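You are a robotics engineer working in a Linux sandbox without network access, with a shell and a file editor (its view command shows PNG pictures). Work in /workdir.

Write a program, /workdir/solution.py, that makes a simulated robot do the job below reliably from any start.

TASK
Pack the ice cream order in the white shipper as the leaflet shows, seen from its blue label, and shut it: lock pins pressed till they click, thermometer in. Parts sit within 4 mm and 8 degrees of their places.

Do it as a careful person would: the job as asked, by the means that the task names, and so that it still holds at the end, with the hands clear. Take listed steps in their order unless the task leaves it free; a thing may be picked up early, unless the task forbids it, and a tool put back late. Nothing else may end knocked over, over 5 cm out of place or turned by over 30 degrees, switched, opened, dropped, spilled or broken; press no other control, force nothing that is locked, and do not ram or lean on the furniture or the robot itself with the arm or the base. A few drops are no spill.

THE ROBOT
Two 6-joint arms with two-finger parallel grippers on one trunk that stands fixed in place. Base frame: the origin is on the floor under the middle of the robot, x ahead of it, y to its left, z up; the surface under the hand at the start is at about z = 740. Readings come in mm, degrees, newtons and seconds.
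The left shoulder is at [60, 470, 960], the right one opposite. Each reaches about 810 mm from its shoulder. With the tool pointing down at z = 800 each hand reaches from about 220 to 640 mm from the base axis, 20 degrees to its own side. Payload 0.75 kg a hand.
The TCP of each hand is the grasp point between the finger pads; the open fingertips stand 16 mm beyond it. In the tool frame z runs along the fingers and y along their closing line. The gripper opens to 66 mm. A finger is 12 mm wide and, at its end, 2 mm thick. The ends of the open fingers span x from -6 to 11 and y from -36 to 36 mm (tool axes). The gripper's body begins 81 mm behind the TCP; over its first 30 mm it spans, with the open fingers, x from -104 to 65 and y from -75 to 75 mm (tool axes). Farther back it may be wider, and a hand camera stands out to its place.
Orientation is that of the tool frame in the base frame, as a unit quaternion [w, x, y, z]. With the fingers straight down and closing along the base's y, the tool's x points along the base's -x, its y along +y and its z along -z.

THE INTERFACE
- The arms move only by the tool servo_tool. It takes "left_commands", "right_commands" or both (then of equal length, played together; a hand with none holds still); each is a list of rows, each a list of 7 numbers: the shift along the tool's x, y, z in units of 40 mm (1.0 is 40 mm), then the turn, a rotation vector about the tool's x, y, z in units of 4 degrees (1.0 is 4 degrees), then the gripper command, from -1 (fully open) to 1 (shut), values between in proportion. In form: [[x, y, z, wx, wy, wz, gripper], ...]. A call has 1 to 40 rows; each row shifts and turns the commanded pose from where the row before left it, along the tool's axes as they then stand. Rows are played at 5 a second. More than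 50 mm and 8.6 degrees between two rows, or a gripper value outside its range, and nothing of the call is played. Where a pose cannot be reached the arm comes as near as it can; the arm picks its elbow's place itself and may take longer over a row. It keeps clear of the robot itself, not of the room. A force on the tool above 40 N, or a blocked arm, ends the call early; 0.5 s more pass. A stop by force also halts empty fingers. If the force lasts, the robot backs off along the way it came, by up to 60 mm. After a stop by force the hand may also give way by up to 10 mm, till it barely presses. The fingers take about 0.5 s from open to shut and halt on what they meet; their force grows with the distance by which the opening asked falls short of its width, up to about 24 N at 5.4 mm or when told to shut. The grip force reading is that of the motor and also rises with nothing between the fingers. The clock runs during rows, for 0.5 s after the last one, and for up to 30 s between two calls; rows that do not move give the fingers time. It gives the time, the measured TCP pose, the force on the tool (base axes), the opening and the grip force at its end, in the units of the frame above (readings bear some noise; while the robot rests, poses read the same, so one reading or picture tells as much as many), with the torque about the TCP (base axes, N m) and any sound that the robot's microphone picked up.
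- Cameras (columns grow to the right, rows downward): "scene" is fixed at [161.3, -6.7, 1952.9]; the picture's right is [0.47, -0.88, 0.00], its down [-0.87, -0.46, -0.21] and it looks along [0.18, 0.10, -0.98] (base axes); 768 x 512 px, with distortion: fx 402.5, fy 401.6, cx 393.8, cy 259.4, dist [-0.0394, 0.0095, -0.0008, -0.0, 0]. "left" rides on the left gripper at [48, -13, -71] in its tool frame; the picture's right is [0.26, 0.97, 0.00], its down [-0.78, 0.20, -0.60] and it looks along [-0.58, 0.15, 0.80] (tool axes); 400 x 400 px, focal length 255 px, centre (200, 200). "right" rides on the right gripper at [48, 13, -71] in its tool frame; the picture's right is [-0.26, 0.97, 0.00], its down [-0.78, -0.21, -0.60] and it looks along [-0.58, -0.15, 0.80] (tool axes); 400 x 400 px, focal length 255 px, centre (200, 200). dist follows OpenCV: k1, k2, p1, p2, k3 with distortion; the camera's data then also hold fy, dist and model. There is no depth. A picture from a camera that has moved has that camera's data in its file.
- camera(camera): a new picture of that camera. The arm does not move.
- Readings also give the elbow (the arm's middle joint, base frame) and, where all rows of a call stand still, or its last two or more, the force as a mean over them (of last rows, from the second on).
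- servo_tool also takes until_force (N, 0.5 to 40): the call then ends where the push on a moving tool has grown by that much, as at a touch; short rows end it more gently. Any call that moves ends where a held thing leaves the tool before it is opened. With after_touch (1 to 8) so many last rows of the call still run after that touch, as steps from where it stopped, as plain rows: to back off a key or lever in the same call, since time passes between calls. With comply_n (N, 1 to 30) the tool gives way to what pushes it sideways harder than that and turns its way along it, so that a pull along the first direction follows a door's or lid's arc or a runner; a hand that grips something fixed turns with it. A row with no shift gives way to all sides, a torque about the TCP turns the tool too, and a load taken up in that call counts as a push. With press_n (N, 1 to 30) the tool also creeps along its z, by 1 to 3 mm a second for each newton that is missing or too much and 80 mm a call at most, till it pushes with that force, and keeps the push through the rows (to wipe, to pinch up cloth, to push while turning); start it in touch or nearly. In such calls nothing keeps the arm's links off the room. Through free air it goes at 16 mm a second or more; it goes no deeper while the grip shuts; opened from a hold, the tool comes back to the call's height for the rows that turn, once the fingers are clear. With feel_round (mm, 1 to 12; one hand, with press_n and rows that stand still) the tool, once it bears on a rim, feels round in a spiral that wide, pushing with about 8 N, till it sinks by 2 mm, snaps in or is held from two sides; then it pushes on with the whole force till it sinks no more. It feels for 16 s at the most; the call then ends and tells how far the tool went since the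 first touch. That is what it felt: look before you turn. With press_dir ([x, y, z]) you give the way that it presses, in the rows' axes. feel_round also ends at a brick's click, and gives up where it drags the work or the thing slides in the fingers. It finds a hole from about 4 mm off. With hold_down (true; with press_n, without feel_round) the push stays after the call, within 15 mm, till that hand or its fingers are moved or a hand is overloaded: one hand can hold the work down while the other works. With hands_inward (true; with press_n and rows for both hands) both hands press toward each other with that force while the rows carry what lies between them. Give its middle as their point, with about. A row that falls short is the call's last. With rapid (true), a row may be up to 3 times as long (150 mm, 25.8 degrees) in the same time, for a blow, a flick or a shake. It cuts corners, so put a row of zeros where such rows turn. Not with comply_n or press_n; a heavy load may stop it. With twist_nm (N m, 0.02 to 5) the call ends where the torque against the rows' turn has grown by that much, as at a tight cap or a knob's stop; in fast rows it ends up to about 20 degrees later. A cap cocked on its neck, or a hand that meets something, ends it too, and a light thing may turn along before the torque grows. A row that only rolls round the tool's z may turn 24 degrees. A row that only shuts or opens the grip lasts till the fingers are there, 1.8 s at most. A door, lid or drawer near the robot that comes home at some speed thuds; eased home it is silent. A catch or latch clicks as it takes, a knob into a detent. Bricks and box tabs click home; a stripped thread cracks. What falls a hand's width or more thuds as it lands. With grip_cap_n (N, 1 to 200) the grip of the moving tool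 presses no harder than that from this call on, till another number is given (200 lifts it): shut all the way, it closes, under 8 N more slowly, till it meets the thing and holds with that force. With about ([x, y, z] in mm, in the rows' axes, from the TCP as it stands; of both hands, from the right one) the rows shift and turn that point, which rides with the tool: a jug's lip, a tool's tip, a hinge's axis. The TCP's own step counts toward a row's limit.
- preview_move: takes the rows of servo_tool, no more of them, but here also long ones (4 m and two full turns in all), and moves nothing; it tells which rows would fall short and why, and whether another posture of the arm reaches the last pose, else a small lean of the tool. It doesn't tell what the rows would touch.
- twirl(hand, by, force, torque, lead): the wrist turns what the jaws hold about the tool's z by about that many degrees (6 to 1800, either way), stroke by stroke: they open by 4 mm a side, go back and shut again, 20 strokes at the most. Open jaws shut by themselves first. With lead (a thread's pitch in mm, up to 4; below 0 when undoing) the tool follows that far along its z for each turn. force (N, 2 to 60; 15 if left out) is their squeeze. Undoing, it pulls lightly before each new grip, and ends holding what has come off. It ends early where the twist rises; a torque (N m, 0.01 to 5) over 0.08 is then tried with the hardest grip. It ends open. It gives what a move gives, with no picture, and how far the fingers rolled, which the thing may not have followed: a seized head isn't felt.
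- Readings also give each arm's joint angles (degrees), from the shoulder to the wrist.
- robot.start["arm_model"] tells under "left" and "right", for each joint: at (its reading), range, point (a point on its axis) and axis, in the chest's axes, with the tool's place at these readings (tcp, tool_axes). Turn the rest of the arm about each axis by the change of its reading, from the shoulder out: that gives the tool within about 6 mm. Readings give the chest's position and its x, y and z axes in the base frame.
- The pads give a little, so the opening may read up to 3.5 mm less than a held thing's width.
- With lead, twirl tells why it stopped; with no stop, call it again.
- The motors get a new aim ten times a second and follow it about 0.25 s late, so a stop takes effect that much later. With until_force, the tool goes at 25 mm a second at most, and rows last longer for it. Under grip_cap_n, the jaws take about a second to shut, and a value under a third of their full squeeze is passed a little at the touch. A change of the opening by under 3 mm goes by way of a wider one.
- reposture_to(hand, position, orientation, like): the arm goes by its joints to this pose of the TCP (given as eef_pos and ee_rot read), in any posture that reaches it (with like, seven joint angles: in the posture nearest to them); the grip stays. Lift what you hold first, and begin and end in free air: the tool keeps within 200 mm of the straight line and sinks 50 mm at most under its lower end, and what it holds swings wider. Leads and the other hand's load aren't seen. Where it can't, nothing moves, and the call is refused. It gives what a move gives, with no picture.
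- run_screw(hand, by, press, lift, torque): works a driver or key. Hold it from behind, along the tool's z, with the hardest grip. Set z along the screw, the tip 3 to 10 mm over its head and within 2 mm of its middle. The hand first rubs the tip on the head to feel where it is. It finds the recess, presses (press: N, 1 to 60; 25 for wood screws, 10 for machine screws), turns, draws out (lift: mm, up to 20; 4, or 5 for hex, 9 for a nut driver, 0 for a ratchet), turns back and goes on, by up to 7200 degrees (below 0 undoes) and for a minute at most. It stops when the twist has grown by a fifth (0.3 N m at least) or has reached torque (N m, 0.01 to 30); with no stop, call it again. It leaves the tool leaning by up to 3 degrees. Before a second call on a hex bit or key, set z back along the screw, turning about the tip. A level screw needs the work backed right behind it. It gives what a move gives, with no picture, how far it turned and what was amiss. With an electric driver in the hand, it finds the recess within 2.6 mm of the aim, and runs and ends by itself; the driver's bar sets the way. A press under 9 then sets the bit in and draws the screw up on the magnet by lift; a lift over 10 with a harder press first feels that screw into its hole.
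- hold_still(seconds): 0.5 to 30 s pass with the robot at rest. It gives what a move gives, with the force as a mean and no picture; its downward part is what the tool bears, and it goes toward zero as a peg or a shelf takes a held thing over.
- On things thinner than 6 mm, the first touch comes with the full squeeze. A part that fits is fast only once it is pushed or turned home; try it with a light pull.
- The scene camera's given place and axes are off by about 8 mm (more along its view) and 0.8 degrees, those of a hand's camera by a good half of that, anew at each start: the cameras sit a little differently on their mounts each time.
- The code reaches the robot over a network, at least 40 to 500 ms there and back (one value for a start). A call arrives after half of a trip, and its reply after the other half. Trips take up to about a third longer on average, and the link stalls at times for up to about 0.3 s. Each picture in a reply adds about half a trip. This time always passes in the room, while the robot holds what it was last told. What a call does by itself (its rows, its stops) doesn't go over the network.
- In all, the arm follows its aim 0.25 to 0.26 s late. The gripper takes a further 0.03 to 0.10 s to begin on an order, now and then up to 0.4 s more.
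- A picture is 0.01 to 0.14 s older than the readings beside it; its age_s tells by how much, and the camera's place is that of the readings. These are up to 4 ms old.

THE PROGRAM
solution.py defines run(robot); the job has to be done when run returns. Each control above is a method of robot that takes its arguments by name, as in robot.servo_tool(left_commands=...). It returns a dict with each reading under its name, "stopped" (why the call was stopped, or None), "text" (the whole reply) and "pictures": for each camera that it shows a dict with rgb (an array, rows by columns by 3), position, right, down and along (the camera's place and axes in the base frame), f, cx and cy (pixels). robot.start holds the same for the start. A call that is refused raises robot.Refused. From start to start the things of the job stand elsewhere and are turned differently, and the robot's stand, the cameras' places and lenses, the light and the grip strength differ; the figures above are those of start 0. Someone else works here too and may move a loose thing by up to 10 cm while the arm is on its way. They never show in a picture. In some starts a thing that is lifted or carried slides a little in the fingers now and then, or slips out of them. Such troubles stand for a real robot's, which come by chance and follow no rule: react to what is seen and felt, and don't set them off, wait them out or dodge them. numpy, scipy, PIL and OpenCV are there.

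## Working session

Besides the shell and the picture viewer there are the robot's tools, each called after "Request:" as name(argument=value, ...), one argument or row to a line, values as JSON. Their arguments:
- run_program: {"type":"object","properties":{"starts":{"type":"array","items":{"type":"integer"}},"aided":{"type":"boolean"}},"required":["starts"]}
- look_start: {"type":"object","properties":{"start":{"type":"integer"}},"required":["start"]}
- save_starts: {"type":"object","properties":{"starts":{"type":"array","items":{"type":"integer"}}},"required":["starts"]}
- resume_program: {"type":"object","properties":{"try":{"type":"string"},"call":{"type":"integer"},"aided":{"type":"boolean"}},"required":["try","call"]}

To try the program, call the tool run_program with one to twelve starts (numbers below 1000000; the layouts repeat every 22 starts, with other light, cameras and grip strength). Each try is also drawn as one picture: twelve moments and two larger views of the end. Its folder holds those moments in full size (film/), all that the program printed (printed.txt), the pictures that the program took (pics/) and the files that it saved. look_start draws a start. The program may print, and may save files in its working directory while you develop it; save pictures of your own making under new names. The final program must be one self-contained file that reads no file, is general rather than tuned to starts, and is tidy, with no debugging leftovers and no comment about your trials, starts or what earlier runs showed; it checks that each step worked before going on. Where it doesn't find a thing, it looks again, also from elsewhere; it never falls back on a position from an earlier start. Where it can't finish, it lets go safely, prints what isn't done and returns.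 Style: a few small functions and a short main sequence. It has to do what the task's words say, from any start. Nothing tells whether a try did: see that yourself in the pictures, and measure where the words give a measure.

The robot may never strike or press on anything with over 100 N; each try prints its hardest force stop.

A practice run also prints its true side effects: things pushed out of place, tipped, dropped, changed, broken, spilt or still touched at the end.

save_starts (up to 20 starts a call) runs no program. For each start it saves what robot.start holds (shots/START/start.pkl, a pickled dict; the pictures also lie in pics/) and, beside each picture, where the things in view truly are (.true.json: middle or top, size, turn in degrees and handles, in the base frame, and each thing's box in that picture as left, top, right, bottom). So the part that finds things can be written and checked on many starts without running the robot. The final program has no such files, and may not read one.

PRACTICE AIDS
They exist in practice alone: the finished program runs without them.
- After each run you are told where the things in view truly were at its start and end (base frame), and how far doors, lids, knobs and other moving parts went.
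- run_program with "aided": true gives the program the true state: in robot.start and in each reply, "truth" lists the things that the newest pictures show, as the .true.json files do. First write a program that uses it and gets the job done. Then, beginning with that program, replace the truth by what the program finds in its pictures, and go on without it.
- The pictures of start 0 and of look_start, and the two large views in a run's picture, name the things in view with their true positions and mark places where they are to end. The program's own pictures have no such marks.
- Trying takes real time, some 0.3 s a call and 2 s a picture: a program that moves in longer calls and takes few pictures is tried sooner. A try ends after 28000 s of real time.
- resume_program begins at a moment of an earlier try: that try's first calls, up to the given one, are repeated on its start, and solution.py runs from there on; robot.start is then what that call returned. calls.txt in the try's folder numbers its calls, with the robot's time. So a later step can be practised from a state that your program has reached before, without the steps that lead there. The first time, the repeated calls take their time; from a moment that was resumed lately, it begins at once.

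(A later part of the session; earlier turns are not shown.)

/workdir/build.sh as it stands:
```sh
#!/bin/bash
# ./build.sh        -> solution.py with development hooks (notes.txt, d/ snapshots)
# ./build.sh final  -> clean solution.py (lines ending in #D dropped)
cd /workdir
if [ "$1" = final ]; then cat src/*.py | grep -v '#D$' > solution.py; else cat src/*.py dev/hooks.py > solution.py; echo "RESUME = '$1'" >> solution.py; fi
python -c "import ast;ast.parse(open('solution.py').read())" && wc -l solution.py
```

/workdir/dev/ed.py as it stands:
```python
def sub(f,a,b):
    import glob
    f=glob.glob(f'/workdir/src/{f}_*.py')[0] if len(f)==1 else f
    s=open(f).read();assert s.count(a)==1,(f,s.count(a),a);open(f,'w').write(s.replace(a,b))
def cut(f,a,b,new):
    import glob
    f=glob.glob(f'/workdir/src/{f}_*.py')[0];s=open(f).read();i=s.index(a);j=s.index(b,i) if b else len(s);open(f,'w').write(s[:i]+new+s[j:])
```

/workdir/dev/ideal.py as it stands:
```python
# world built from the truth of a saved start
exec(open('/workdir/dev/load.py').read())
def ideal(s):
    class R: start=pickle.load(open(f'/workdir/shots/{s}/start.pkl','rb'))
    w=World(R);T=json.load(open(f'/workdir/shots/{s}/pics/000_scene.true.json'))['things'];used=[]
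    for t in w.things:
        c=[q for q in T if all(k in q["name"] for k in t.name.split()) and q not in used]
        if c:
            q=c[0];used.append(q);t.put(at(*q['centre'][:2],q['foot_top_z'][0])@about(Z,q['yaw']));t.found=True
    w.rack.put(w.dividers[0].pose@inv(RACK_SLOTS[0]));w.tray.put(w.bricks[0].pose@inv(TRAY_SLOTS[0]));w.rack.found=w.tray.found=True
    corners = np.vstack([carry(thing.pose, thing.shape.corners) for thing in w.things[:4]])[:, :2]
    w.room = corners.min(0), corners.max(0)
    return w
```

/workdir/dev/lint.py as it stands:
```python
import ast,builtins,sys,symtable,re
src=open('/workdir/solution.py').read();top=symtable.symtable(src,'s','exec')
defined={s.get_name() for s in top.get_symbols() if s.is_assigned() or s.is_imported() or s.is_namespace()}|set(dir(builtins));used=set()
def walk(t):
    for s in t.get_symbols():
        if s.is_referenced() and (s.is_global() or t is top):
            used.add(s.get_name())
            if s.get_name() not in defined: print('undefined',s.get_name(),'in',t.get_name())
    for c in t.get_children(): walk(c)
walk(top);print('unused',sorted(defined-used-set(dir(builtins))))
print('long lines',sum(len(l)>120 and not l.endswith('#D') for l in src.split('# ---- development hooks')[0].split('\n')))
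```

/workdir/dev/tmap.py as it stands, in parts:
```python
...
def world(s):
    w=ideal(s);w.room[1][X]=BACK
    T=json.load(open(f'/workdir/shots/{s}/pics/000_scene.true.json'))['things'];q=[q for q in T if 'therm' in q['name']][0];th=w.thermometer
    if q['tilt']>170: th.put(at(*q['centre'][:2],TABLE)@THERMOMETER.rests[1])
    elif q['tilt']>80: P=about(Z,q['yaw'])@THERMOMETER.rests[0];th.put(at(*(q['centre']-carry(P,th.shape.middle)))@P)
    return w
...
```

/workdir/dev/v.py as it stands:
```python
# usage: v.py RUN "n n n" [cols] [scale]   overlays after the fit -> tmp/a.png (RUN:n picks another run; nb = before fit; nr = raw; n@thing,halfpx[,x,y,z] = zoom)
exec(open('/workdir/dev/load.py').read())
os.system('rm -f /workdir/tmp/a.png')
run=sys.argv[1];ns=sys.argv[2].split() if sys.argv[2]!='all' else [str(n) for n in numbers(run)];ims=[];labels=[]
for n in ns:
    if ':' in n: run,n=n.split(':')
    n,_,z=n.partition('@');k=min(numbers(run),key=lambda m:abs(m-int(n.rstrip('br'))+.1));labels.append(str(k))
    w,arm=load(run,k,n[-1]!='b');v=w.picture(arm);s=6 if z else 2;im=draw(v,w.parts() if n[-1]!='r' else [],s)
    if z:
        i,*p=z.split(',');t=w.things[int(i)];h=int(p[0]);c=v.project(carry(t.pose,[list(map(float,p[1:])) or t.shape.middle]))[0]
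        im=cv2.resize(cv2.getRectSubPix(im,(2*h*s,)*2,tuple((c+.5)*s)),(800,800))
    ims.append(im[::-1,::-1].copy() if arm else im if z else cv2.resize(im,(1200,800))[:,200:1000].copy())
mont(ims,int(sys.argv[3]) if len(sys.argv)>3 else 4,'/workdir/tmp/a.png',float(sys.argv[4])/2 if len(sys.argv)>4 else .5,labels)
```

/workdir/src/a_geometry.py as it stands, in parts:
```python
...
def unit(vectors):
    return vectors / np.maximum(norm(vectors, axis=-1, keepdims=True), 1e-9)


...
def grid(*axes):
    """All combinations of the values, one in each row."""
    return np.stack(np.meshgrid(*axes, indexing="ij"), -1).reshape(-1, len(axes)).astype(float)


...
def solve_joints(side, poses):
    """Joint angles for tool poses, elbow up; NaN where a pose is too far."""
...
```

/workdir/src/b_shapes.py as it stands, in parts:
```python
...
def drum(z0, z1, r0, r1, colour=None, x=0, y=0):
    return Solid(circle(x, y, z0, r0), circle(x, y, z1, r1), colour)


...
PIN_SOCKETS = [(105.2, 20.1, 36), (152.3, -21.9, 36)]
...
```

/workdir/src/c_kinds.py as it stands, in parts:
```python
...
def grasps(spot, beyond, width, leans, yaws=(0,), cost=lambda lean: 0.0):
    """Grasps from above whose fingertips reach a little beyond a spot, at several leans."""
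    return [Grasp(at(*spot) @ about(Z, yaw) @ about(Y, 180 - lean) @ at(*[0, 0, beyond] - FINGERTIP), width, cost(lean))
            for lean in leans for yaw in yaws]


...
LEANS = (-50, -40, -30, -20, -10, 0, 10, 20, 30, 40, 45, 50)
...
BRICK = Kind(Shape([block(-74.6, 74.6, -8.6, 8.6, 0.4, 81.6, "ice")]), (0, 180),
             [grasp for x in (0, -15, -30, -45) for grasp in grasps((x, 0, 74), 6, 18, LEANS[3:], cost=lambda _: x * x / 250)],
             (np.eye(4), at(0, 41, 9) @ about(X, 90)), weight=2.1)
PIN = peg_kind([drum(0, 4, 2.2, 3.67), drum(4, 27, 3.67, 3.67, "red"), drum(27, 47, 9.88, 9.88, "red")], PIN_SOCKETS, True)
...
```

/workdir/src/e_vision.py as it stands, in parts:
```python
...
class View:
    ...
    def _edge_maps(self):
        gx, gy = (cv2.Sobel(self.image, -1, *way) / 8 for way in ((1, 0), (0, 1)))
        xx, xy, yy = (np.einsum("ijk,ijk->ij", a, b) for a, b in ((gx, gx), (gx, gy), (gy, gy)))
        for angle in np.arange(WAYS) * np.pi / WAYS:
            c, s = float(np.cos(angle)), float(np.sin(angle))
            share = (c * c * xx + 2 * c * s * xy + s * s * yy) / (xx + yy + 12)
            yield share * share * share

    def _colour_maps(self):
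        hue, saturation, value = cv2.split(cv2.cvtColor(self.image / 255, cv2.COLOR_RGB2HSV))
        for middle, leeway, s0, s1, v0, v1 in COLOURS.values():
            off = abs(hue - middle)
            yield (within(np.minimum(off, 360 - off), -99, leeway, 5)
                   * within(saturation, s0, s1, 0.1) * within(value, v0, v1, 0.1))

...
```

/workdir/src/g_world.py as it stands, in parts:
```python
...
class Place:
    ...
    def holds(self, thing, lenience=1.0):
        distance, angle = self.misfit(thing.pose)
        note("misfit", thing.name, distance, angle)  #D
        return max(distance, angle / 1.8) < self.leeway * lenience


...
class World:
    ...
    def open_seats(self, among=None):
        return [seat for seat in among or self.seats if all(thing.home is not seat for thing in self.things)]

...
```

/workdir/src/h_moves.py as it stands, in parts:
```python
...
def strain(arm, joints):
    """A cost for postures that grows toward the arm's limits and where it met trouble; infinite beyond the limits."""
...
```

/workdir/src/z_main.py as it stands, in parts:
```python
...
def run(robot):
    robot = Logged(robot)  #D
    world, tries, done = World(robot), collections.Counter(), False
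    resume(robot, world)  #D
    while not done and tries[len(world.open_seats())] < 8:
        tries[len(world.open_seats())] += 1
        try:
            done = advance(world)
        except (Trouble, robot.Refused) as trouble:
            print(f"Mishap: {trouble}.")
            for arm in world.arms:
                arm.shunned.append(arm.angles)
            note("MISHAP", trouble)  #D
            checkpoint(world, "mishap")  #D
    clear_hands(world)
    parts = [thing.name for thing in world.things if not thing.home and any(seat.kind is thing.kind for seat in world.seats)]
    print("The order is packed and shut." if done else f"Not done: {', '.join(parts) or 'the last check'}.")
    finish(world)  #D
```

```bash
cd /workdir; d=$(ls -d runs/037*); echo $d; cut -c1-170 $d/notes.txt | head -60
```

```text
runs/037_start110
[65 194s] look R brtr3:77 icbr10:77 stcu11:84 icbr9:93 icbr8:100
[65 194s] reconsidered ice brick [0.77] [ 0.  0.  0. -0. -0.  0.]
[67 196s] look R brtr3:86 icbr10:61 stcu11:91 icbr9:72
[69 200s] at grasp [-0.31 -0.76  0.14  0.03  0.12 -0.09] [25. 46. 63.  0. 72. 25.]
[71 203s] gripped 17.4
[78 221s] look R icbr10:27! stcu11:29!
[80 225s] look R brtr3:40! sh0:81 icbr9:92 icbr8:99 icbr7:90 stcu11:83
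[82 229s] look R brtr3:45! sh0:56 stcu11:34! chcu14:42! icbr9:63 picu15:24! icbr8:56 icbr7:50!
[82 229s] candidates ice brick (0.56, array([ 484., -453.,  761.]), 74) (0.52, array([ 484., -453.,  764.]), 109) (0.4, array([ 417., -578.,  793.]), 10) [78, 80, 82]
[84 247s] look R brtr3:44! icbr10:70 sh0:87 stcu11:78 icbr9:97 icbr8:95 icbr7:97 picu15:73
[86 252s] look R brtr3:51! icbr10:61 stcu11:83 picu15:86 chcu14:83 stcu12:89 picu16:100
[86 252s] candidates ice brick (0.61, array([ 485., -455.,  754.]), 97) (0.6, array([ 484., -454.,  759.]), 74) (0.34, array([ 468., -465.,  779.]), 2) [78, 80, 82, 84]
[88 274s] look R brtr3:68 icbr10:64 sh0:58 stcu11:94 picu15:83 icbr9:68 dira2:71 icbr8:53! icbr7:54! stcu12:88 chcu13:74 picu16:74 lodi4:62 li1:31! shdi6:74 shdi5:66 chcu
[90 280s] look R icbr10:73 brtr3:74 picu15:59 stcu11:71 icbr9:40!
[90 280s] CHECKPOINT flat
[90 280s] [ 468.25 -492.24  759.48   24.54  123.66  106.25] ([487.0, -455.0, 753.0], 84, -23.0)
[92 284s] look R icbr10:96
[97 293s] pinched 0.0
[98 293s] look R icbr10:7!
[98 293s] ([471.0, -458.0, 753.0], 84, -26.0)
[100 295s] lift 0.0 [ 561.86 -448.23  779.49] ([470.0, -457.0, 753.0], 84, -26.0)
[104 303s] look R icbr10:60 brtr3:14! stcu11:82
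[106 309s] look R brtr3:84 dira2:63 sh0:86 icbr9:94 icbr8:97 icbr7:95 stcu11:73 lodi4:50! stcu12:79 chcu13:81 picu15:80 shdi6:70 picu16:89 shdi5:53! lopi17:47! lopi18:24!
[108 313s] look R brtr3:56 sh0:69 icbr9:95 icbr8:95 icbr7:87 stcu11:75 picu15:78 chcu14:78
[108 313s] candidates ice brick (0.57, array([ 467., -458.,  754.]), 99) (0.3, array([ 459., -469.,  776.]), 5) [104, 106, 108]
[110 336s] look R sh0:74 brtr3:59 icbr10:61 icbr9:92 icbr8:89 stcu11:82 icbr7:91 li1:80 chcu13:81 stcu12:98 picu15:92 dira2:50! lopi17:81 th19:73
[110 336s] candidates ice brick (0.58, array([ 468., -454.,  761.]), 113) (0.52, array([ 428., -477.,  754.]), 90) (0.52, array([ 419., -475.,  772.]), 85) [104, 106, 108
[112 357s] look R brtr3:55 sh0:58 icbr10:49! icbr9:92 stcu11:86 icbr8:62 icbr7:57 picu15:42!
[114 360s] look R brtr3:54! icbr10:43! sh0:66 icbr9:93 icbr8:80 stcu11:85 icbr7:78 picu15:71
[114 360s] candidates ice brick (0.56, array([ 466., -459.,  754.]), 99) (0.52, array([ 465., -451.,  772.]), 53) (0.35, array([ 456., -470.,  781.]), 0) [104, 106, 108, 
[116 380s] look R brtr3:60 icbr10:54! sh0:56 icbr9:82 stcu11:83 icbr8:59 icbr7:49! picu15:82 chcu14:38!
[118 383s] look R brtr3:87 sh0:88 icbr9:96 icbr8:95 icbr7:90 chcu14:78 stcu11:81 picu15:86 stcu12:74
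[120 388s] look R sh0:85 dira2:71 brtr3:73 icbr9:65 icbr8:93 lodi4:80 li1:100 stcu12:97 shdi6:84 picu16:86 chcu13:67 shdi5:74 icbr7:90 th19:86 lopi18:48! lopi17:91
[122 392s] look L sh0:84 dira2:84 li1:89 brtr3:84 lodi4:92 shdi6:95 icbr7:90 chcu13:64 th19:79 lopi17:83 shdi5:97 lopi18:96
[124 396s] look L li1:95 sh0:69 dira2:74 shdi5:98 th19:65 lodi4:100
[126 400s] look L li1:89
[128 405s] look R sh0:86 brtr3:87 icbr9:98 picu15:78 icbr8:100 icbr7:97 stcu11:98 chcu14:100
[130 409s] look R sh0:84 dira2:85 brtr3:70 icbr9:80 icbr8:95 icbr7:98 stcu12:78 li1:94 lodi4:78 shdi6:91 shdi5:69 chcu13:77 lopi17:70 th19:87
[132 415s] look L sh0:93 dira2:97 li1:92 lodi4:93 lopi17:91 shdi5:100
[134 419s] look L sh0:79 dira2:85 li1:99 lodi4:95 shdi6:98 shdi5:75 lopi17:78 lopi18:85
[136 423s] look L li1:97
[139 437s] look S sh0:94 brtr3:67 dira2:83 li1:94 lodi4:32! icbr8:96 icbr9:91 icbr7:78 shdi5:98 shdi6:93 stcu11:82 chcu14:72 picu15:76 chcu13:79 stcu12:85 picu16:89 th19:
[139 437s] candidates ice brick (0.48, array([ 442., -443.,  781.]), 0) (0.47, array([ 454., -470.,  781.]), 0) (0.4, array([ 487., -450.,  781.]), 0) [139, 118, 120, 122
[141 451s] look R icbr10:19! stcu11:81 brtr3:86
[141 451s] candidates ice brick (0.69, array([ 465., -457.,  755.]), 83) (0.42, array([ 398., -416.,  821.]), 47) (0.32, array([ 412., -427.,  781.]), 0) [141]
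[143 458s] look R icbr10:77 stcu11:79
[145 463s] look R icbr10:70 picu15:68
[145 463s] [ 484.92 -420.14  749.39   82.32  -18.4   -21.14] ([470.0, -457.0, 753.0], 84, -26.0)
[147 470s] look R icbr10:85 stcu11:94 brtr3:30! picu15:100
[151 477s] pinched 0.0
[152 477s] look R icbr10:10!
[152 477s] ([502.0, -452.0, 752.0], 86, -30.0)
[154 480s] lift 0.0 [ 401.23 -454.16  788.12] ([502.0, -452.0, 752.0], 86, -30.0)
[158 487s] look R icbr10:76 picu15:72 stcu11:76 brtr3:76
[160 493s] look R icbr10:77 stcu11:52!
[160 493s] [ 517.13 -416.64  749.59   83.48  -22.2   -23.74] ([502.0, -452.0, 752.0], 86, -30.0)
```

```bash
cd /workdir; python dev/v.py 037_start110 "88 90 92 143 145 147" 3 1.1
```

```text
(no output)
```

View /workdir/tmp/a.png

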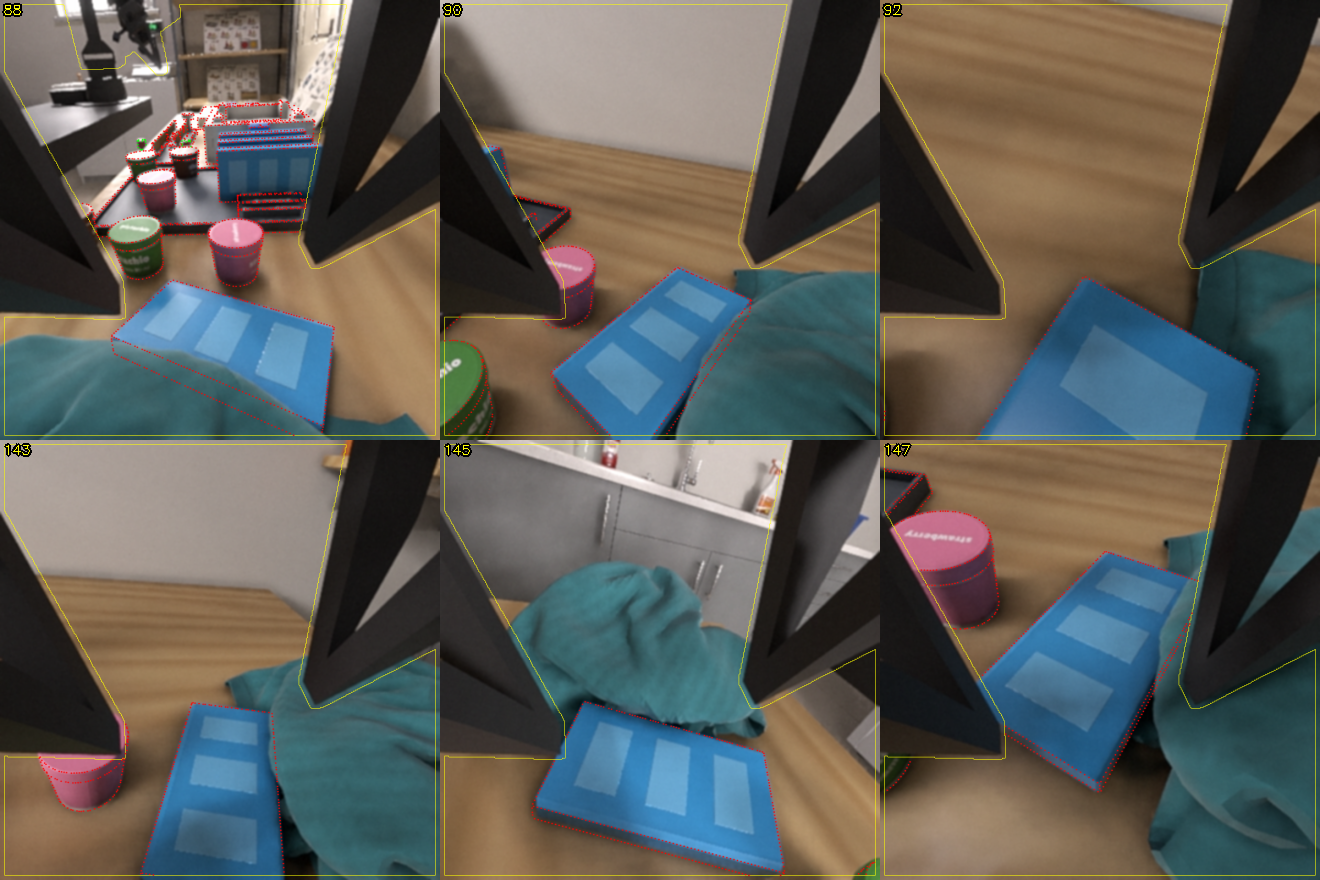

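```bash
cd /workdir; ./build.sh 036_start124:259:385
```

```text
2332 solution.py
```

Request:
resume_program(
  try="036_start124",
  call=259,
  aided=true,
)

```text
start 124: the program crashed; ended at 892 s after 126 calls; force stops 0; side effects: none; picture: runs/038_start124/film.png
truly, at the start (base frame, mm): insulated shipper middle [610.0, 225.0, 788.0], turned -93.0 degrees; shipper lid middle [475.0, 631.0, 768.0], turned 89.0 degrees; slim ice brick middle [597.0, -31.0, 789.0], turned 1.0 degrees; slim ice brick middle [598.0, -81.0, 789.0], turned 1.0 degrees; slim ice brick middle [599.0, -131.0, 789.0], turned 1.0 degrees; slim ice brick middle [600.0, -181.0, 789.0], turned 1.0 degrees; strawberry ice cream cup middle [317.0, -155.0, 766.0], turned -18.0 degrees; strawberry ice cream cup middle [468.0, -338.0, 766.0], turned -130.0 degrees; chocolate ice cream cup middle [361.0, -301.0, 766.0], turned -90.0 degrees; chocolate ice cream cup middle [683.0, -318.0, 766.0], turned -157.0 degrees; pistachio ice cream cup middle [389.0, -36.0, 774.0], turned -39.0 degrees; pistachio ice cream cup middle [469.0, -109.0, 774.0], turned -64.0 degrees; long card divider middle [406.0, 240.0, 768.0], turned -90.0 degrees; short card divider middle [364.0, 318.0, 768.0], turned -90.0 degrees; short card divider middle [364.0, 162.0, 768.0], turned -90.0 degrees; dial thermometer middle [331.0, 343.0, 759.0], turned -98.0 degrees
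truly, at the end (base frame, mm): insulated shipper middle [568.0, 284.0, 788.0], turned -84.0 degrees; shipper lid middle [475.0, 631.0, 768.0], turned 89.0 degrees; slim ice brick middle [597.0, -31.0, 789.0], turned 1.0 degrees; slim ice brick middle [598.0, -81.0, 789.0], turned 1.0 degrees; slim ice brick middle [599.0, -131.0, 789.0], turned 1.0 degrees; slim ice brick middle [600.0, -181.0, 789.0], turned 1.0 degrees; strawberry ice cream cup middle [317.0, -155.0, 766.0], turned -18.0 degrees; strawberry ice cream cup middle [468.0, -338.0, 766.0], turned -130.0 degrees; chocolate ice cream cup middle [361.0, -301.0, 766.0], turned -90.0 degrees; chocolate ice cream cup middle [683.0, -318.0, 766.0], turned -157.0 degrees; pistachio ice cream cup middle [610.0, 221.0, 784.0], turned 85.0 degrees; pistachio ice cream cup middle [388.0, -46.0, 774.0], turned -42.0 degrees; long card divider middle [568.0, 285.0, 778.0], turned -84.0 degrees; short card divider middle [565.0, 317.0, 778.0], turned 6.0 degrees; short card divider middle [572.0, 252.0, 778.0], turned 6.0 degrees; dial thermometer middle [331.0, 343.0, 759.0], turned -98.0 degrees
Traceback (most recent call last):
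  File "solution.py", line 2221, in run
    done = advance(world)
  File "solution.py", line 2196, in advance
    fill(world, seats)
    ~~~~^^^^^^^^^^^^^^
  File "solution.py", line 2178, in fill
    seat = bring(world, thing, [seat for seat in seats if seat.kind is thing.kind])
  File "solution.py", line 1938, in bring
    take(world, arm, thing, grasp)
    ~~~~^^^^^^^^^^^^^^^^^^^^^^^^^^
  File "solution.py", line 1800, in take
    seize(world, arm, thing, grasp)
    ~~~~~^^^^^^^^^^^^^^^^^^^^^^^^^^
  File "solution.py", line 1782, in seize
    arm.settle(raised(arm, pose, np.clip(sunk, 0, 4)), 1.2, 8)
    ~~~~~~~~~~^^^^^^^^^^^^^^^^^^^^^^^^^^^^^^^^^^^^^^^^^^^^^^^^
  File "solution.py", line 935, in settle
    self.slide(at(*lead) @ pose, stride)
    ~~~~~~~~~~^^^^^^^^^^^^^^^^^^^^^^^^^^
  File "solution.py", line 929, in slide
    self.follow(path, learn)
    ~~~~~~~~~~~^^^^^^^^^^^^^
  File "solution.py", line 917, in follow
    self.send(tool_pose(self.side, commands + self.bearing(angles, push)))
    ~~~~~~~~~^^^^^^^^^^^^^^^^^^^^^^^^^^^^^^^^^^^^^^^^^^^^^^^^^^^^^^^^^^^^^
  File "solution.py", line 898, in send
    reply = self.robot.servo_tool(**{self.name + "_commands": rows[first:first + 40]})
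  File "solution.py", line 2279, in call
    if RESUME.count(":") == 2 and _LOG["calls"] > int(RESUME.split(":")[2]): finish(s.world); raise RuntimeError("dev stop")
                                                                                              ^^^^^^^^^^^^^^^^^^^^^^^^^^^^^^
RuntimeError: dev stop
```

```bash
cd /workdir; d=$(ls -d runs/038*); echo $d; grep -v "look\|lower" $d/notes.txt | cut -c1-170 | head -70; ./build.sh 036_start129:394:490
```

```text
runs/038_start124
[260 0s] CHECKPOINT pistachio cup
[260 0s] misfit pistachio cup 5.97 175.01
[262 642s] misfit pistachio cup 5.79 179.74
[262 642s] plan pistachio cup left 33.01 start 2.0 201
[267 653s] at grasp [-0.57 -0.17  0.76  0.19 -0.02  0.17] [ 35.  47.  65. -22.  68.  96.]
[269 656s] gripped 43.9
[270 658s] stop [398.  -77.5 800.1   0.  180.    0. ] 27.49 27.06
[273 669s] over [ 0.48 -1.02  1.13  0.12  0.03  0.06] in hand [ 3.03 -0.16 -0.04 -0.35 -6.07  0.01] [58. 66. 27.  1. 72. -2.]
[281 680s] CHECKPOINT pistachio cup
[281 680s] misfit pistachio cup 323.94 174.71
[281 680s] plan pistachio cup left 23.4 start 2.52 202
[288 699s] at grasp [-0.12  0.71 -0.44 -0.01 -0.04 -0.02] [ 70.  55.  69. -64.  40. -79.]
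[290 702s] gripped 47.0
[291 704s] stop [398.   -91.5  770.    64.32  64.32 -72.32] 18.08 14.31
[294 715s] over [ 1.52 -1.12 -2.41  0.32  0.32 -0.17] in hand [-1.39  0.53  0.83  1.46 -1.77  0.6 ] [ 52.  57.  65.  63.  30. -86.]
[302 726s] CHECKPOINT pistachio cup
[302 726s] misfit pistachio cup 364.94 83.48
[302 726s] plan pistachio cup right 11.1 start 1.31 202
[309 747s] at grasp [-0.21  0.88 -0.07 -0.34  0.06  0.12] [  28.   36.  108.   70.   46. -107.]
[311 750s] gripped 52.6
[312 752s] stop [388.  -47.5 748.    0.    0.    0. ] 7.7 5.89
[315 762s] over [-0.73  0.01 -0.11  0.13  0.14 -0.13] in hand [ 1.54 -0.38 -0.82 -0.36 -1.97 -0.14] [ 67.  45.  81. -50.  59. -68.]
[323 774s] CHECKPOINT pistachio cup
[323 774s] misfit pistachio cup 300.32 0.73
[323 774s] plan pistachio cup left 1.88 start 0.32 2
[330 794s] at grasp [ 0.45  0.18 -0.46  0.05 -0.03 -0.19] [57. 50. 62.  2. 47. -4.]
[332 797s] gripped 52.8
[333 799s] stop seat 1.57 0
[341 816s] over [-1.    0.08  1.    0.01  0.29 -0.12] in hand [-0.66 -0.24  1.22 -0.43  0.45 -0.03] [ 22.  43.  64.   8.  54. -20.]
[358 842s] CHECKPOINT pistachio cup
[358 842s] misfit pistachio cup 1.56 0.57
[358 842s] misfit pistachio cup 1.56 0.57
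[358 842s] VERDICT pistachio cup [ 0.55  1.68 -0.05] tilt 0
[359 842s] CHECKPOINT pistachio cup
[359 842s] misfit pistachio cup 331.45 0.18
[359 842s] plan pistachio cup right 6.29 start 0.0 41
[365 854s] at grasp [-0.04  0.5   0.   -0.   -0.03  0.15] [41. 49. 62.  0. 69.  3.]
[367 856s] gripped 52.6
[368 858s] stop [388.  -47.5 748.    0.    0.    0. ] 6.29 6.29
[371 865s] over [-0.51 -0.08  2.    0.06  0.01  0.01] in hand [ 0.51 -0.18 -0.38  0.02 -2.19  0.01] [52. 49. 62. -0. 72. -8.]
[379 877s] CHECKPOINT pistachio cup
[379 877s] misfit pistachio cup 301.79 1.08
[379 877s] plan pistachio cup left 2.49 start 0.31 1
[386 892s] END real 427 cpu 17
2332 solution.py
```

Request:
resume_program(
  try="036_start129",
  call=394,
  aided=true,
)

```text
start 129: the program crashed; ended at 1216 s after 96 calls; force stops 0; side effects: none; picture: runs/039_start129/film.png
truly, at the start (base frame, mm): insulated shipper middle [585.0, 208.0, 788.0], turned -92.0 degrees; shipper lid middle [512.0, 571.0, 768.0], turned -179.0 degrees; slim ice brick middle [599.0, -40.0, 789.0], turned 0.0 degrees; slim ice brick middle [599.0, -90.0, 789.0], turned 0.0 degrees; slim ice brick middle [599.0, -140.0, 789.0], turned 0.0 degrees; slim ice brick middle [599.0, -190.0, 789.0], turned 0.0 degrees; strawberry ice cream cup middle [381.0, -133.0, 774.0], turned 42.0 degrees; strawberry ice cream cup middle [469.0, -190.0, 774.0], turned -115.0 degrees; chocolate ice cream cup middle [346.0, -276.0, 766.0], turned 120.0 degrees; chocolate ice cream cup middle [469.0, -40.0, 774.0], turned -90.0 degrees; pistachio ice cream cup middle [391.0, -40.0, 774.0], turned -40.0 degrees; pistachio ice cream cup middle [465.0, -331.0, 766.0], turned 140.0 degrees; long card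 divider middle [406.0, 240.0, 768.0], turned -90.0 degrees; short card divider middle [364.0, 318.0, 768.0], turned -90.0 degrees; short card divider middle [364.0, 162.0, 768.0], turned -90.0 degrees; dial thermometer middle [327.0, 361.0, 768.0], turned 93.0 degrees
truly, at the end (base frame, mm): insulated shipper middle [571.0, 212.0, 788.0], turned -85.0 degrees; shipper lid middle [512.0, 571.0, 768.0], turned -179.0 degrees; slim ice brick middle [599.0, -40.0, 789.0], turned 0.0 degrees; slim ice brick middle [599.0, -90.0, 789.0], turned 0.0 degrees; slim ice brick middle [599.0, -140.0, 789.0], turned 0.0 degrees; slim ice brick middle [599.0, -190.0, 789.0], turned 0.0 degrees; strawberry ice cream cup middle [602.0, 282.0, 784.0], turned 79.0 degrees; strawberry ice cream cup middle [533.0, 276.0, 784.0], turned 30.0 degrees; chocolate ice cream cup middle [604.0, 214.0, 784.0], turned -92.0 degrees; pistachio ice cream cup middle [611.0, 149.0, 784.0], turned -21.0 degrees; pistachio ice cream cup middle [465.0, -331.0, 766.0], turned 140.0 degrees; long card divider middle [571.0, 213.0, 778.0], turned -85.0 degrees; short card divider middle [575.0, 179.0, 778.0], turned -175.0 degrees; short card divider middle [568.0, 245.0, 778.0], turned 5.0 degrees; dial thermometer middle [327.0, 361.0, 768.0], turned 93.0 degrees; lock pin middle [313.0, 284.0, 763.0], turned 115.0 degrees
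Traceback (most recent call last):
  File "solution.py", line 2221, in run
    done = advance(world)
  File "solution.py", line 2196, in advance
    fill(world, seats)
    ~~~~^^^^^^^^^^^^^^
  File "solution.py", line 2178, in fill
    seat = bring(world, thing, [seat for seat in seats if seat.kind is thing.kind])
  File "solution.py", line 1938, in bring
    take(world, arm, thing, grasp)
    ~~~~^^^^^^^^^^^^^^^^^^^^^^^^^^
  File "solution.py", line 1800, in take
    seize(world, arm, thing, grasp)
    ~~~~~^^^^^^^^^^^^^^^^^^^^^^^^^^
  File "solution.py", line 1779, in seize
    approach(world, arm, thing, grasp)
    ~~~~~~~~^^^^^^^^^^^^^^^^^^^^^^^^^^
  File "solution.py", line 1769, in approach
    view = confirm(world, arm, thing)
  File "solution.py", line 1731, in confirm
    view = world.look(arm)
  File "solution.py", line 1085, in look
    view = self.picture(arm)
  File "solution.py", line 1081, in picture
    return View(self.robot.camera(camera=name)["pictures"][name], camera, screens * masked)
                ~~~~~~~~~~~~~~~~~^^^^^^^^^^^^^
  File "solution.py", line 2279, in call
    if RESUME.count(":") == 2 and _LOG["calls"] > int(RESUME.split(":")[2]): finish(s.world); raise RuntimeError("dev stop")
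                                                                                              ^^^^^^^^^^^^^^^^^^^^^^^^^^^^^^
RuntimeError: dev stop
```

```bash
cd /workdir; d=$(ls -d runs/039*); echo $d; grep -v "look\|lower" $d/notes.txt | cut -c1-170 | head -70
```

```text
runs/039_start129
[395 0s] CHECKPOINT strawberry cup
[395 0s] misfit strawberry cup 65.25 82.76
[395 0s] plan strawberry cup left 32.41 start 13.28 117
[400 1009s] at grasp [ 0.22  0.25 -1.42 -0.19 -0.01  0.04] [  26.   45.   67.    7.   65. -152.]
[402 1012s] gripped 51.1
[403 1014s] stop [401.17 -25.79 770.    64.32  64.32 -72.32] 15.13 14.3
[406 1024s] over [-0.96  0.71  1.09 -0.11 -0.16 -0.05] in hand [-0.79 -0.35  2.33 -0.37  4.33 -0.44] [  60.   57.   46.   -6.   66. -118.]
[413 1035s] CHECKPOINT strawberry cup
[413 1035s] misfit strawberry cup 358.24 83.04
[413 1035s] plan strawberry cup right 10.28 start 1.25 110
[420 1059s] at grasp [-0.43 -0.27 -0.18  0.19  0.1  -0.14] [ 40.  38.  96.  50.  34. -87.]
[422 1062s] gripped 52.6
[423 1064s] stop [401.17 -51.79 748.     0.     0.     0.  ] 8.74 5.93
[426 1075s] over [ 1.83  0.6  -0.72  0.06 -0.29 -0.33] in hand [ 0.72 -0.11  0.96 -0.37  0.38 -0.14] [ 67.  42.  94. -71.  48. -60.]
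[434 1088s] CHECKPOINT strawberry cup
[434 1088s] misfit strawberry cup 356.77 0.15
[434 1088s] plan strawberry cup left 1.94 start 0.33 1
[440 1109s] at grasp [ 0.04 -0.45  0.24 -0.07  0.12 -0.1 ] [56. 53. 57.  2. 50. -6.]
[442 1112s] gripped 53.1
[443 1114s] stop seat 1.6 0
[453 1137s] over [ 0.02 -0.18 -0.56  0.01  0.07 -0.03] in hand [-0.51 -0.16  0.06 -0.12  0.46 -0.06] [ 19.  28.  92.  11.  42. -28.]
[469 1165s] CHECKPOINT strawberry cup
[469 1165s] misfit strawberry cup 1.23 0.73
[469 1165s] misfit strawberry cup 1.23 0.73
[469 1165s] VERDICT strawberry cup [-0.57  1.22 -0.05] tilt 0
[470 1165s] CHECKPOINT chocolate cup
[470 1165s] misfit chocolate cup 523.28 0.35
[470 1165s] plan chocolate cup right 8.14 start 0.0 24
[476 1182s] at grasp [ 0.49  0.43  0.27 -0.12  0.2   0.05] [ 33.  20. 119.  -0.  41.  -2.]
[478 1185s] gripped 52.6
[479 1187s] stop [401.17 -51.79 748.     0.     0.     0.  ] 8.14 8.14
[482 1195s] over [-0.18  0.91 -2.5   0.04 -0.06  0.  ] in hand [ 0.53  0.05  0.14  0.09 -0.28 -0.  ] [51. 49. 62.  0. 69.  6.]
[488 1205s] CHECKPOINT chocolate cup
[488 1205s] misfit chocolate cup 298.61 1.3
[488 1205s] plan chocolate cup left 4.15 start 0.33 1
[491 1216s] END real 713 cpu 15
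```

```bash
cd /workdir; grep -H "MISHAP" runs/0{17,24,25,27,29,33,34,35}_*/notes.txt | grep "not in the hand\|left the\|held\|leav" | sed 's/runs.//; s/notes.txt://' | cut -c1-150 | head -40; ls -d runs/0{17,24,25,27,29,33,34,35}_* | wc -l; cat src/*.py | grep -v '#D$' | awk 'length>120'
```

```text
017_start0/[647 1269s] MISHAP the right arm stopped early: stopped in row 10 (right hand): the held thing left the tool; the commanded pose is now the
017_start0/[648 1278s] MISHAP the ice brick is not in the hand
017_start0/[817 1579s] MISHAP the left arm stopped early: stopped in row 14 (left hand): the held thing left the tool; the commanded pose is now the m
017_start0/[819 1592s] MISHAP the ice brick is not in the hand
017_start12/[780 1545s] MISHAP the lock pin is not in the hand
024_start17/[804 1780s] MISHAP the left arm did not get there (stopped in row 7 (left hand): the held thing left the tool; the commanded pose is now t
025_start0/[1413 2844s] MISHAP the left arm did not get there (stopped in row 7 (left hand): the held thing left the tool; the commanded pose is now t
025_start37/[388 752s] MISHAP the right arm did not get there (stopped in row 14 (right hand): the held thing left the tool; the commanded pose is now
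025_start37/[558 1058s] MISHAP the right arm did not get there (stopped in row 40 (right hand): the held thing left the tool; the commanded pose is no
025_start37/[641 1199s] MISHAP the ice brick is not in the hand
027_start46/[289 590s] MISHAP the right arm did not get there (stopped in row 7 (right hand): the held thing left the tool; the commanded pose is now 
029_start51/[395 854s] MISHAP the right arm did not get there (stopped in row 10 (right hand): the held thing left the tool; the commanded pose is now
029_start65/[278 692s] MISHAP the right arm did not get there (stopped in row 18 (right hand): the held thing left the tool; the commanded pose is now
029_start65/[347 842s] MISHAP the left arm did not get there (stopped in row 7 (left hand): the held thing left the tool; the commanded pose is now th
029_start67/[352 790s] MISHAP the left arm did not get there (stopped in row 21 (left hand): the held thing left the tool; the commanded pose is now t
029_start67/[675 1646s] MISHAP the strawberry cup is not in the hand
033_start103/[671 1480s] MISHAP the ice brick is not in the hand
033_start108/[110 307s] MISHAP the lock pin is not in the hand
033_start108/[330 747s] MISHAP the short divider is not in the hand
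033_start108/[513 1160s] MISHAP the short divider is not in the hand
033_start108/[841 1842s] MISHAP the short divider is not in the hand
034_start104/[395 847s] MISHAP the left arm did not get there (stopped in row 12 (left hand): the held thing left the tool; the commanded pose is now 
034_start104/[675 1401s] MISHAP the left arm did not get there (stopped in row 12 (left hand): the held thing left the tool; the commanded pose is now
034_start111/[529 1108s] MISHAP the left arm did not get there (stopped in row 7 (left hand): the held thing left the tool; the commanded pose is now 
034_start111/[580 1198s] MISHAP the right arm did not get there (stopped in row 7 (right hand): the held thing left the tool; the commanded pose is no
034_start111/[1041 2109s] MISHAP the left arm did not get there (stopped in row 7 (left hand): the held thing left the tool; the commanded pose is now
035_start120/[317 630s] MISHAP the left arm did not get there (stopped in row 13 (left hand): the held thing left the tool; the commanded pose is now 
65
                         grid([-104, 65], np.linspace(-75, 75, 7), [-112]), grid([-45, 45], [-45, 0, 45], [-150, -190])])
             [grasp for x in (0, -15, -30, -45) for grasp in grasps((x, 0, 74), 6, 18, LEANS[3:], cost=lambda _: x * x / 250)],
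PIN = peg_kind([drum(0, 4, 2.2, 3.67), drum(4, 27, 3.67, 3.67, "red"), drum(27, 47, 9.88, 9.88, "red")], PIN_SOCKETS, True)
                cues = np.array([(100 * layer).astype(np.uint8) for layer in (*self._edge_maps(), *self._colour_maps())])
        for screen, place, margin in [(shape, pose, -0.15 - shape.rounding)] + [(*other, 0.4) for other in screens or ()]:
    costs = sum(strain(arm, solve_joints(arm.side, ends)) for ends in (tools, lifted)) / 2 + np.square(lean / 35) + excess / 3
    """Lets the held thing down to a pose step by step, and works it in where it catches sooner than the slack allows."""
            yield world.arms if seat.kind in (BRICK, PIN) else [world.left], inv(pose) @ tools[good], costs[good], seat.depth
    twists = abs(np.cross(corners[1:, None] - holds[:, :, None], unit(np.diff(corners, axis=0))[:, None])[..., Z].mean(2))
    parts = [thing.name for thing in world.things if not thing.home and any(seat.kind is thing.kind for seat in world.seats)]
```

```bash
cd /workdir; for f in runs/0{17,24,25,27,29,33,34,35}_*/notes.txt; do awk -v f=$f '/ plan /{last=$4" "$5} /MISHAP.*held thing left/{print f, $1, last}' $f; done | sed 's/runs.//; s/.notes.txt//' | head -30; cat src/b_shapes.py | sed -n '130,219p'
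```

```text
017_start0 [647 ice brick
017_start0 [817 ice brick
024_start17 [804 thermometer left
025_start0 [1413 thermometer left
025_start37 [388 pistachio cup
025_start37 [558 ice brick
027_start46 [289 pistachio cup
029_start51 [395 chocolate cup
029_start65 [278 pistachio cup
029_start65 [347 chocolate cup
029_start67 [352 strawberry cup
034_start104 [395 strawberry cup
034_start104 [675 pistachio cup
034_start111 [529 chocolate cup
034_start111 [580 pistachio cup
034_start111 [1041 thermometer left
035_start120 [317 chocolate cup
            marks += lines((99 * s, 2.6 * t, 20), (99 * s, 2.6 * t, 43), facing=(-s, 0, 0))
            for x in (30.4 * t, 35.6 * t):
                marks += lines((x, 66 * s, 20), (x, 66 * s, 43), facing=(0, -s, 0))
    return Shape(solids, marks)


LABEL = Shape([block(-80, 80, -118.5, -118, 28, 68, "blue")])


def lid_shape():
    solids = [block(-150, 150, -117, 117, 0, 36, "white"), block(-45, 45, -22, 22, 36, 56, "blue")]
    solids += [block(150 * s, 188 * s, -20, 20, 0, 12, "blue") for s in BOTH]
    return Shape(solids, hole(0, 0, 56, 3.5) + hole(169, 0, 12, 5.6) + hole(-169, 0, 12, 5.6))


def tray_solids(x0, x1, y0, y1, wall=3.5):
    return [block(x0, x1, y0, y1, 0, 8, "dark"),
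            block(x0, x0 + wall, y0, y1, 8, 16), block(x1 - wall, x1, y0, y1, 8, 16),
            block(x0 + wall, x1 - wall, y0, y0 + wall, 8, 16),
            block(x0 + wall, x1 - wall, y1 - wall, y1, 8, 16)]


RACK_SLOTS = [at(-20, 22, 8), at(-98, -20, 8), at(58, -20, 8)]
PIN_SOCKETS = [(105.2, 20.1, 36), (152.3, -21.9, 36)]
DIAL_SOCKET = (-151.8, 25.2, 54)
TRAY_SLOTS = [at(85, y, 8) for y in (75, 25, -25, -75)]


def rack_shape():
    solids, marks = tray_solids(-180, 180, -47.5, 47.5), []
    for slot, half in zip(RACK_SLOTS, (60, 50, 50)):
        x, y = slot[:2, 3]
        solids += [block(x - half, x + half, y + 2.8 * s, y + 6.5 * s, 8, 17.4) for s in BOTH]
    for (x, y, top), radius, bore in zip(PIN_SOCKETS + [DIAL_SOCKET], (9, 9, 8.1), (4.25, 4.25, 3.3)):
        solids.append(drum(8, top, radius, radius, x=x, y=y))
        marks += hole(x, y, top, bore)
    return Shape(solids, marks)


def tray_shape():
    return Shape(tray_solids(-170, 170, -115, 115) + [
        block(37, 134, slot[Y, 3] + 9.6 * s, slot[Y, 3] + 13.5 * s, 8, 21) for slot in TRAY_SLOTS for s in BOTH])


def divider_shape(half, slots, slotted):
    """A card with slots that run through the given range of heights."""
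    cuts = [-half] + [x + 2.6 * s for x in slots for s in (-1, 1)] + [half]
    whole = (20, 40) if slotted[0] == 0 else (0, 20)
    return Shape([block(-half, half, -2, 2, *whole, "card")]
                 + [block(a, b, -2, 2, *slotted, "card") for a, b in zip(cuts[::2], cuts[1::2])])


FINGERTIP = np.array([3.65, 0.0, 15.9])
PADS = at(*FINGERTIP) @ at(z=-4)


def finger_ring(s, back, width):
    """A finger's cross-section, so far back from its tip, in the tool's frame."""
    far, near = -1.31 - 0.359 * back, 8.62 + 0.204 * back
    inner, outer = s * (width / 2 - 0.05 + 0.1 * back), s * (width / 2 + 1.53 + 0.435 * back)
    return [(x, y, FINGERTIP[Z] - back) for x, y in ((far, inner), (near, inner), (near, outer), (far, outer))]


def fingers_shape(width):
    """Both fingers with the edges that their own camera sees."""
    solids, marks = [], []
    for s in BOTH:
        tip = finger_ring(s, 0, width)
        solids.append(Solid(finger_ring(s, 55, width), tip, "dark"))
        marks += lines(finger_ring(s, 55, width)[0], tip[0], tip[1], facing=(1, 0, 0))
        marks += lines(tip[2], finger_ring(s, 40, width)[2], facing=(1, 0, 0))
    return Shape(solids, marks, outlined=False)


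@functools.cache
def finger_points(width, stroke=0.0):
    """Points on the fingers, and on the way of their tips as they shut by a stroke."""
    rings = np.array([finger_ring(s, back, width) for s in BOTH for back in (0, 3, 7, 12, 18, 26, 36, 48, 64, 85)]
                     + [finger_ring(s, 0, width - stroke / part) for s in BOTH for part in (1, 2)])
    return np.vstack([*rings, rings[:, :2].mean(1), rings[:, 2:].mean(1)])


FINGERS = {s: Shape([Solid(finger_ring(s, 80, 0), finger_ring(s, 0, 0))]) for s in BOTH}
PALM = Shape([block(-104, 65, -75, 75, -135, -81)])
PALM_POINTS = np.vstack([grid(np.linspace(-104, 65, 8), np.linspace(-75, 75, 7), [-81]), grid([52], [-15, 15], [-69]),
                         grid([-104, 65], np.linspace(-75, 75, 7), [-112]), grid([-45, 45], [-45, 0, 45], [-150, -190])])
LINKS = {1: Shape([block(-35, 85, -50, 50, 0, 335)]), 2: Shape([block(-35, 35, -45, 45, -30, 330)]),
         4: Shape([block(-35, 35, -40, 40, -30, 70)])}
```

```bash
cd /workdir; python - <<'E'
import sys; sys.path.insert(0,'dev')
from ed import *
sub('b','''                         grid([-104, 65], np.linspace(-75, 75, 7), [-112]), grid([-45, 45], [-45, 0, 45], [-150, -190])])''',
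'''                         grid([-104, 65], np.linspace(-75, 75, 7), [-112]),
                         grid([-45, 45], [-45, 0, 45], [-150, -190])])''')
sub('c','''             [grasp for x in (0, -15, -30, -45) for grasp in grasps((x, 0, 74), 6, 18, LEANS[3:], cost=lambda _: x * x / 250)],''',
'''             [grasp for x in (0, -15, -30, -45)
              for grasp in grasps((x, 0, 74), 6, 18, LEANS[3:], cost=lambda _: x * x / 250)],''')
sub('c','''drum(27, 47, 9.88, 9.88, "red")], PIN_SOCKETS, True)''','''drum(27, 47, 9.88, 9.88, "red")],
               PIN_SOCKETS, True)''')
sub('e','''                cues = np.array([(100 * layer).astype(np.uint8) for layer in (*self._edge_maps(), *self._colour_maps())])''',
'''                layers = itertools.chain(self._edge_maps(), self._colour_maps())
                cues = np.array([(100 * layer).astype(np.uint8) for layer in layers])''')
sub('e','''        for screen, place, margin in [(shape, pose, -0.15 - shape.rounding)] + [(*other, 0.4) for other in screens or ()]:''',
'''        others = [(*other, 0.4) for other in screens or ()]
        for screen, place, margin in [(shape, pose, -0.15 - shape.rounding)] + others:''')
sub('j','''    costs = sum(strain(arm, solve_joints(arm.side, ends)) for ends in (tools, lifted)) / 2 + np.square(lean / 35) + excess / 3
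    return np.where((lean < 56) & (excess < 16), costs, np.inf)''','''    costs = sum(strain(arm, solve_joints(arm.side, ends)) for ends in (tools, lifted)) / 2
    return np.where((lean < 56) & (excess < 16), costs + np.square(lean / 35) + excess / 3, np.inf)''')
sub('k','''Lets the held thing down to a pose step by step, and works it in where it catches sooner than the slack allows.''','''Lets the held thing down to a pose in steps, and works it in where it catches sooner than the slack allows.''')
sub('l','''            yield world.arms if seat.kind in (BRICK, PIN) else [world.left], inv(pose) @ tools[good], costs[good], seat.depth''',
'''            arms = world.arms if seat.kind in (BRICK, PIN) else [world.left]
            yield arms, inv(pose) @ tools[good], costs[good], seat.depth''')
sub('l','''    twists = abs(np.cross(corners[1:, None] - holds[:, :, None], unit(np.diff(corners, axis=0))[:, None])[..., Z].mean(2))''',
'''    levers, slides = corners[1:, None] - holds[:, :, None], unit(np.diff(corners, axis=0))[:, None]
    twists = abs(np.cross(levers, slides)[..., Z].mean(2))''')
sub('z','''    parts = [thing.name for thing in world.things if not thing.home and any(seat.kind is thing.kind for seat in world.seats)]
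''','''    kinds = [seat.kind for seat in world.open_seats()]
    parts = [thing.name for thing in world.things if thing.kind in kinds and not thing.home]
''')
sub('z','except (Trouble, robot.Refused) as trouble:','except (Trouble, robot.Refused, ValueError) as trouble:')
E
./build.sh && python dev/lint.py; rm -rf old/src_040; cp -r src old/src_040; timeout 500 python dev/tplan.py 0 4 11 2>&1 | cut -c1-600; df -h /workdir | tail -1
```

```text
2340 solution.py
unused ['keep_views', 'report', 'run', 'traceback']
long lines 0
0 drag [519. 189. -91.] lo L0/0 sh L0/0 sh L1/0 ch L1/2 pi L0/2 st R0/0L0/1 ch R0/0L0/2 pi R0/0L0/2 st R0/0L0/2 ic R0/1L1/1 ic R0/0L1/2 ic R0/0L1/2 ic R0/0L1/3 li L0/0 lo L0/1 lo R0/2 th L1/0(20,H) 21s
4 aside th19 L2/0(-180,-1) drag [576. 215.  97.] aside th19 L2/0(-180,-1) drag [569. 275.  96.] lo L0/0 sh L0/0 sh L0/0 pi L0/1 st L1/2 pi R0/0L0/2 ch R0/0L0/2 st R0/0L0/2 ch R0/0L0/2 ic R3/2L1/1 ic R1/1L1/1 ic R1/1L1/2 ic R0/1L2/5 li L0/0 lo L0/1 lo L0/4 th L1/2(-130,0)L0/4(50,H) 41s
11 aside th19 FAIL drag [569. 275. -84.] lo L0/0 sh L0/0 sh L0/0 ch L1/2 pi L0/2 st L1/2 st R0/0L0/2 ch R0/0L0/2 pi R0/0L0/2 ic R3/2L1/1 ic R1/1L1/1 ic R1/1L1/1 ic R0/1L2/5 li L0/0 lo L0/1 lo L0/4 th FAIL 19s
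/dev/vda        252G   27G   55G  34% /
```

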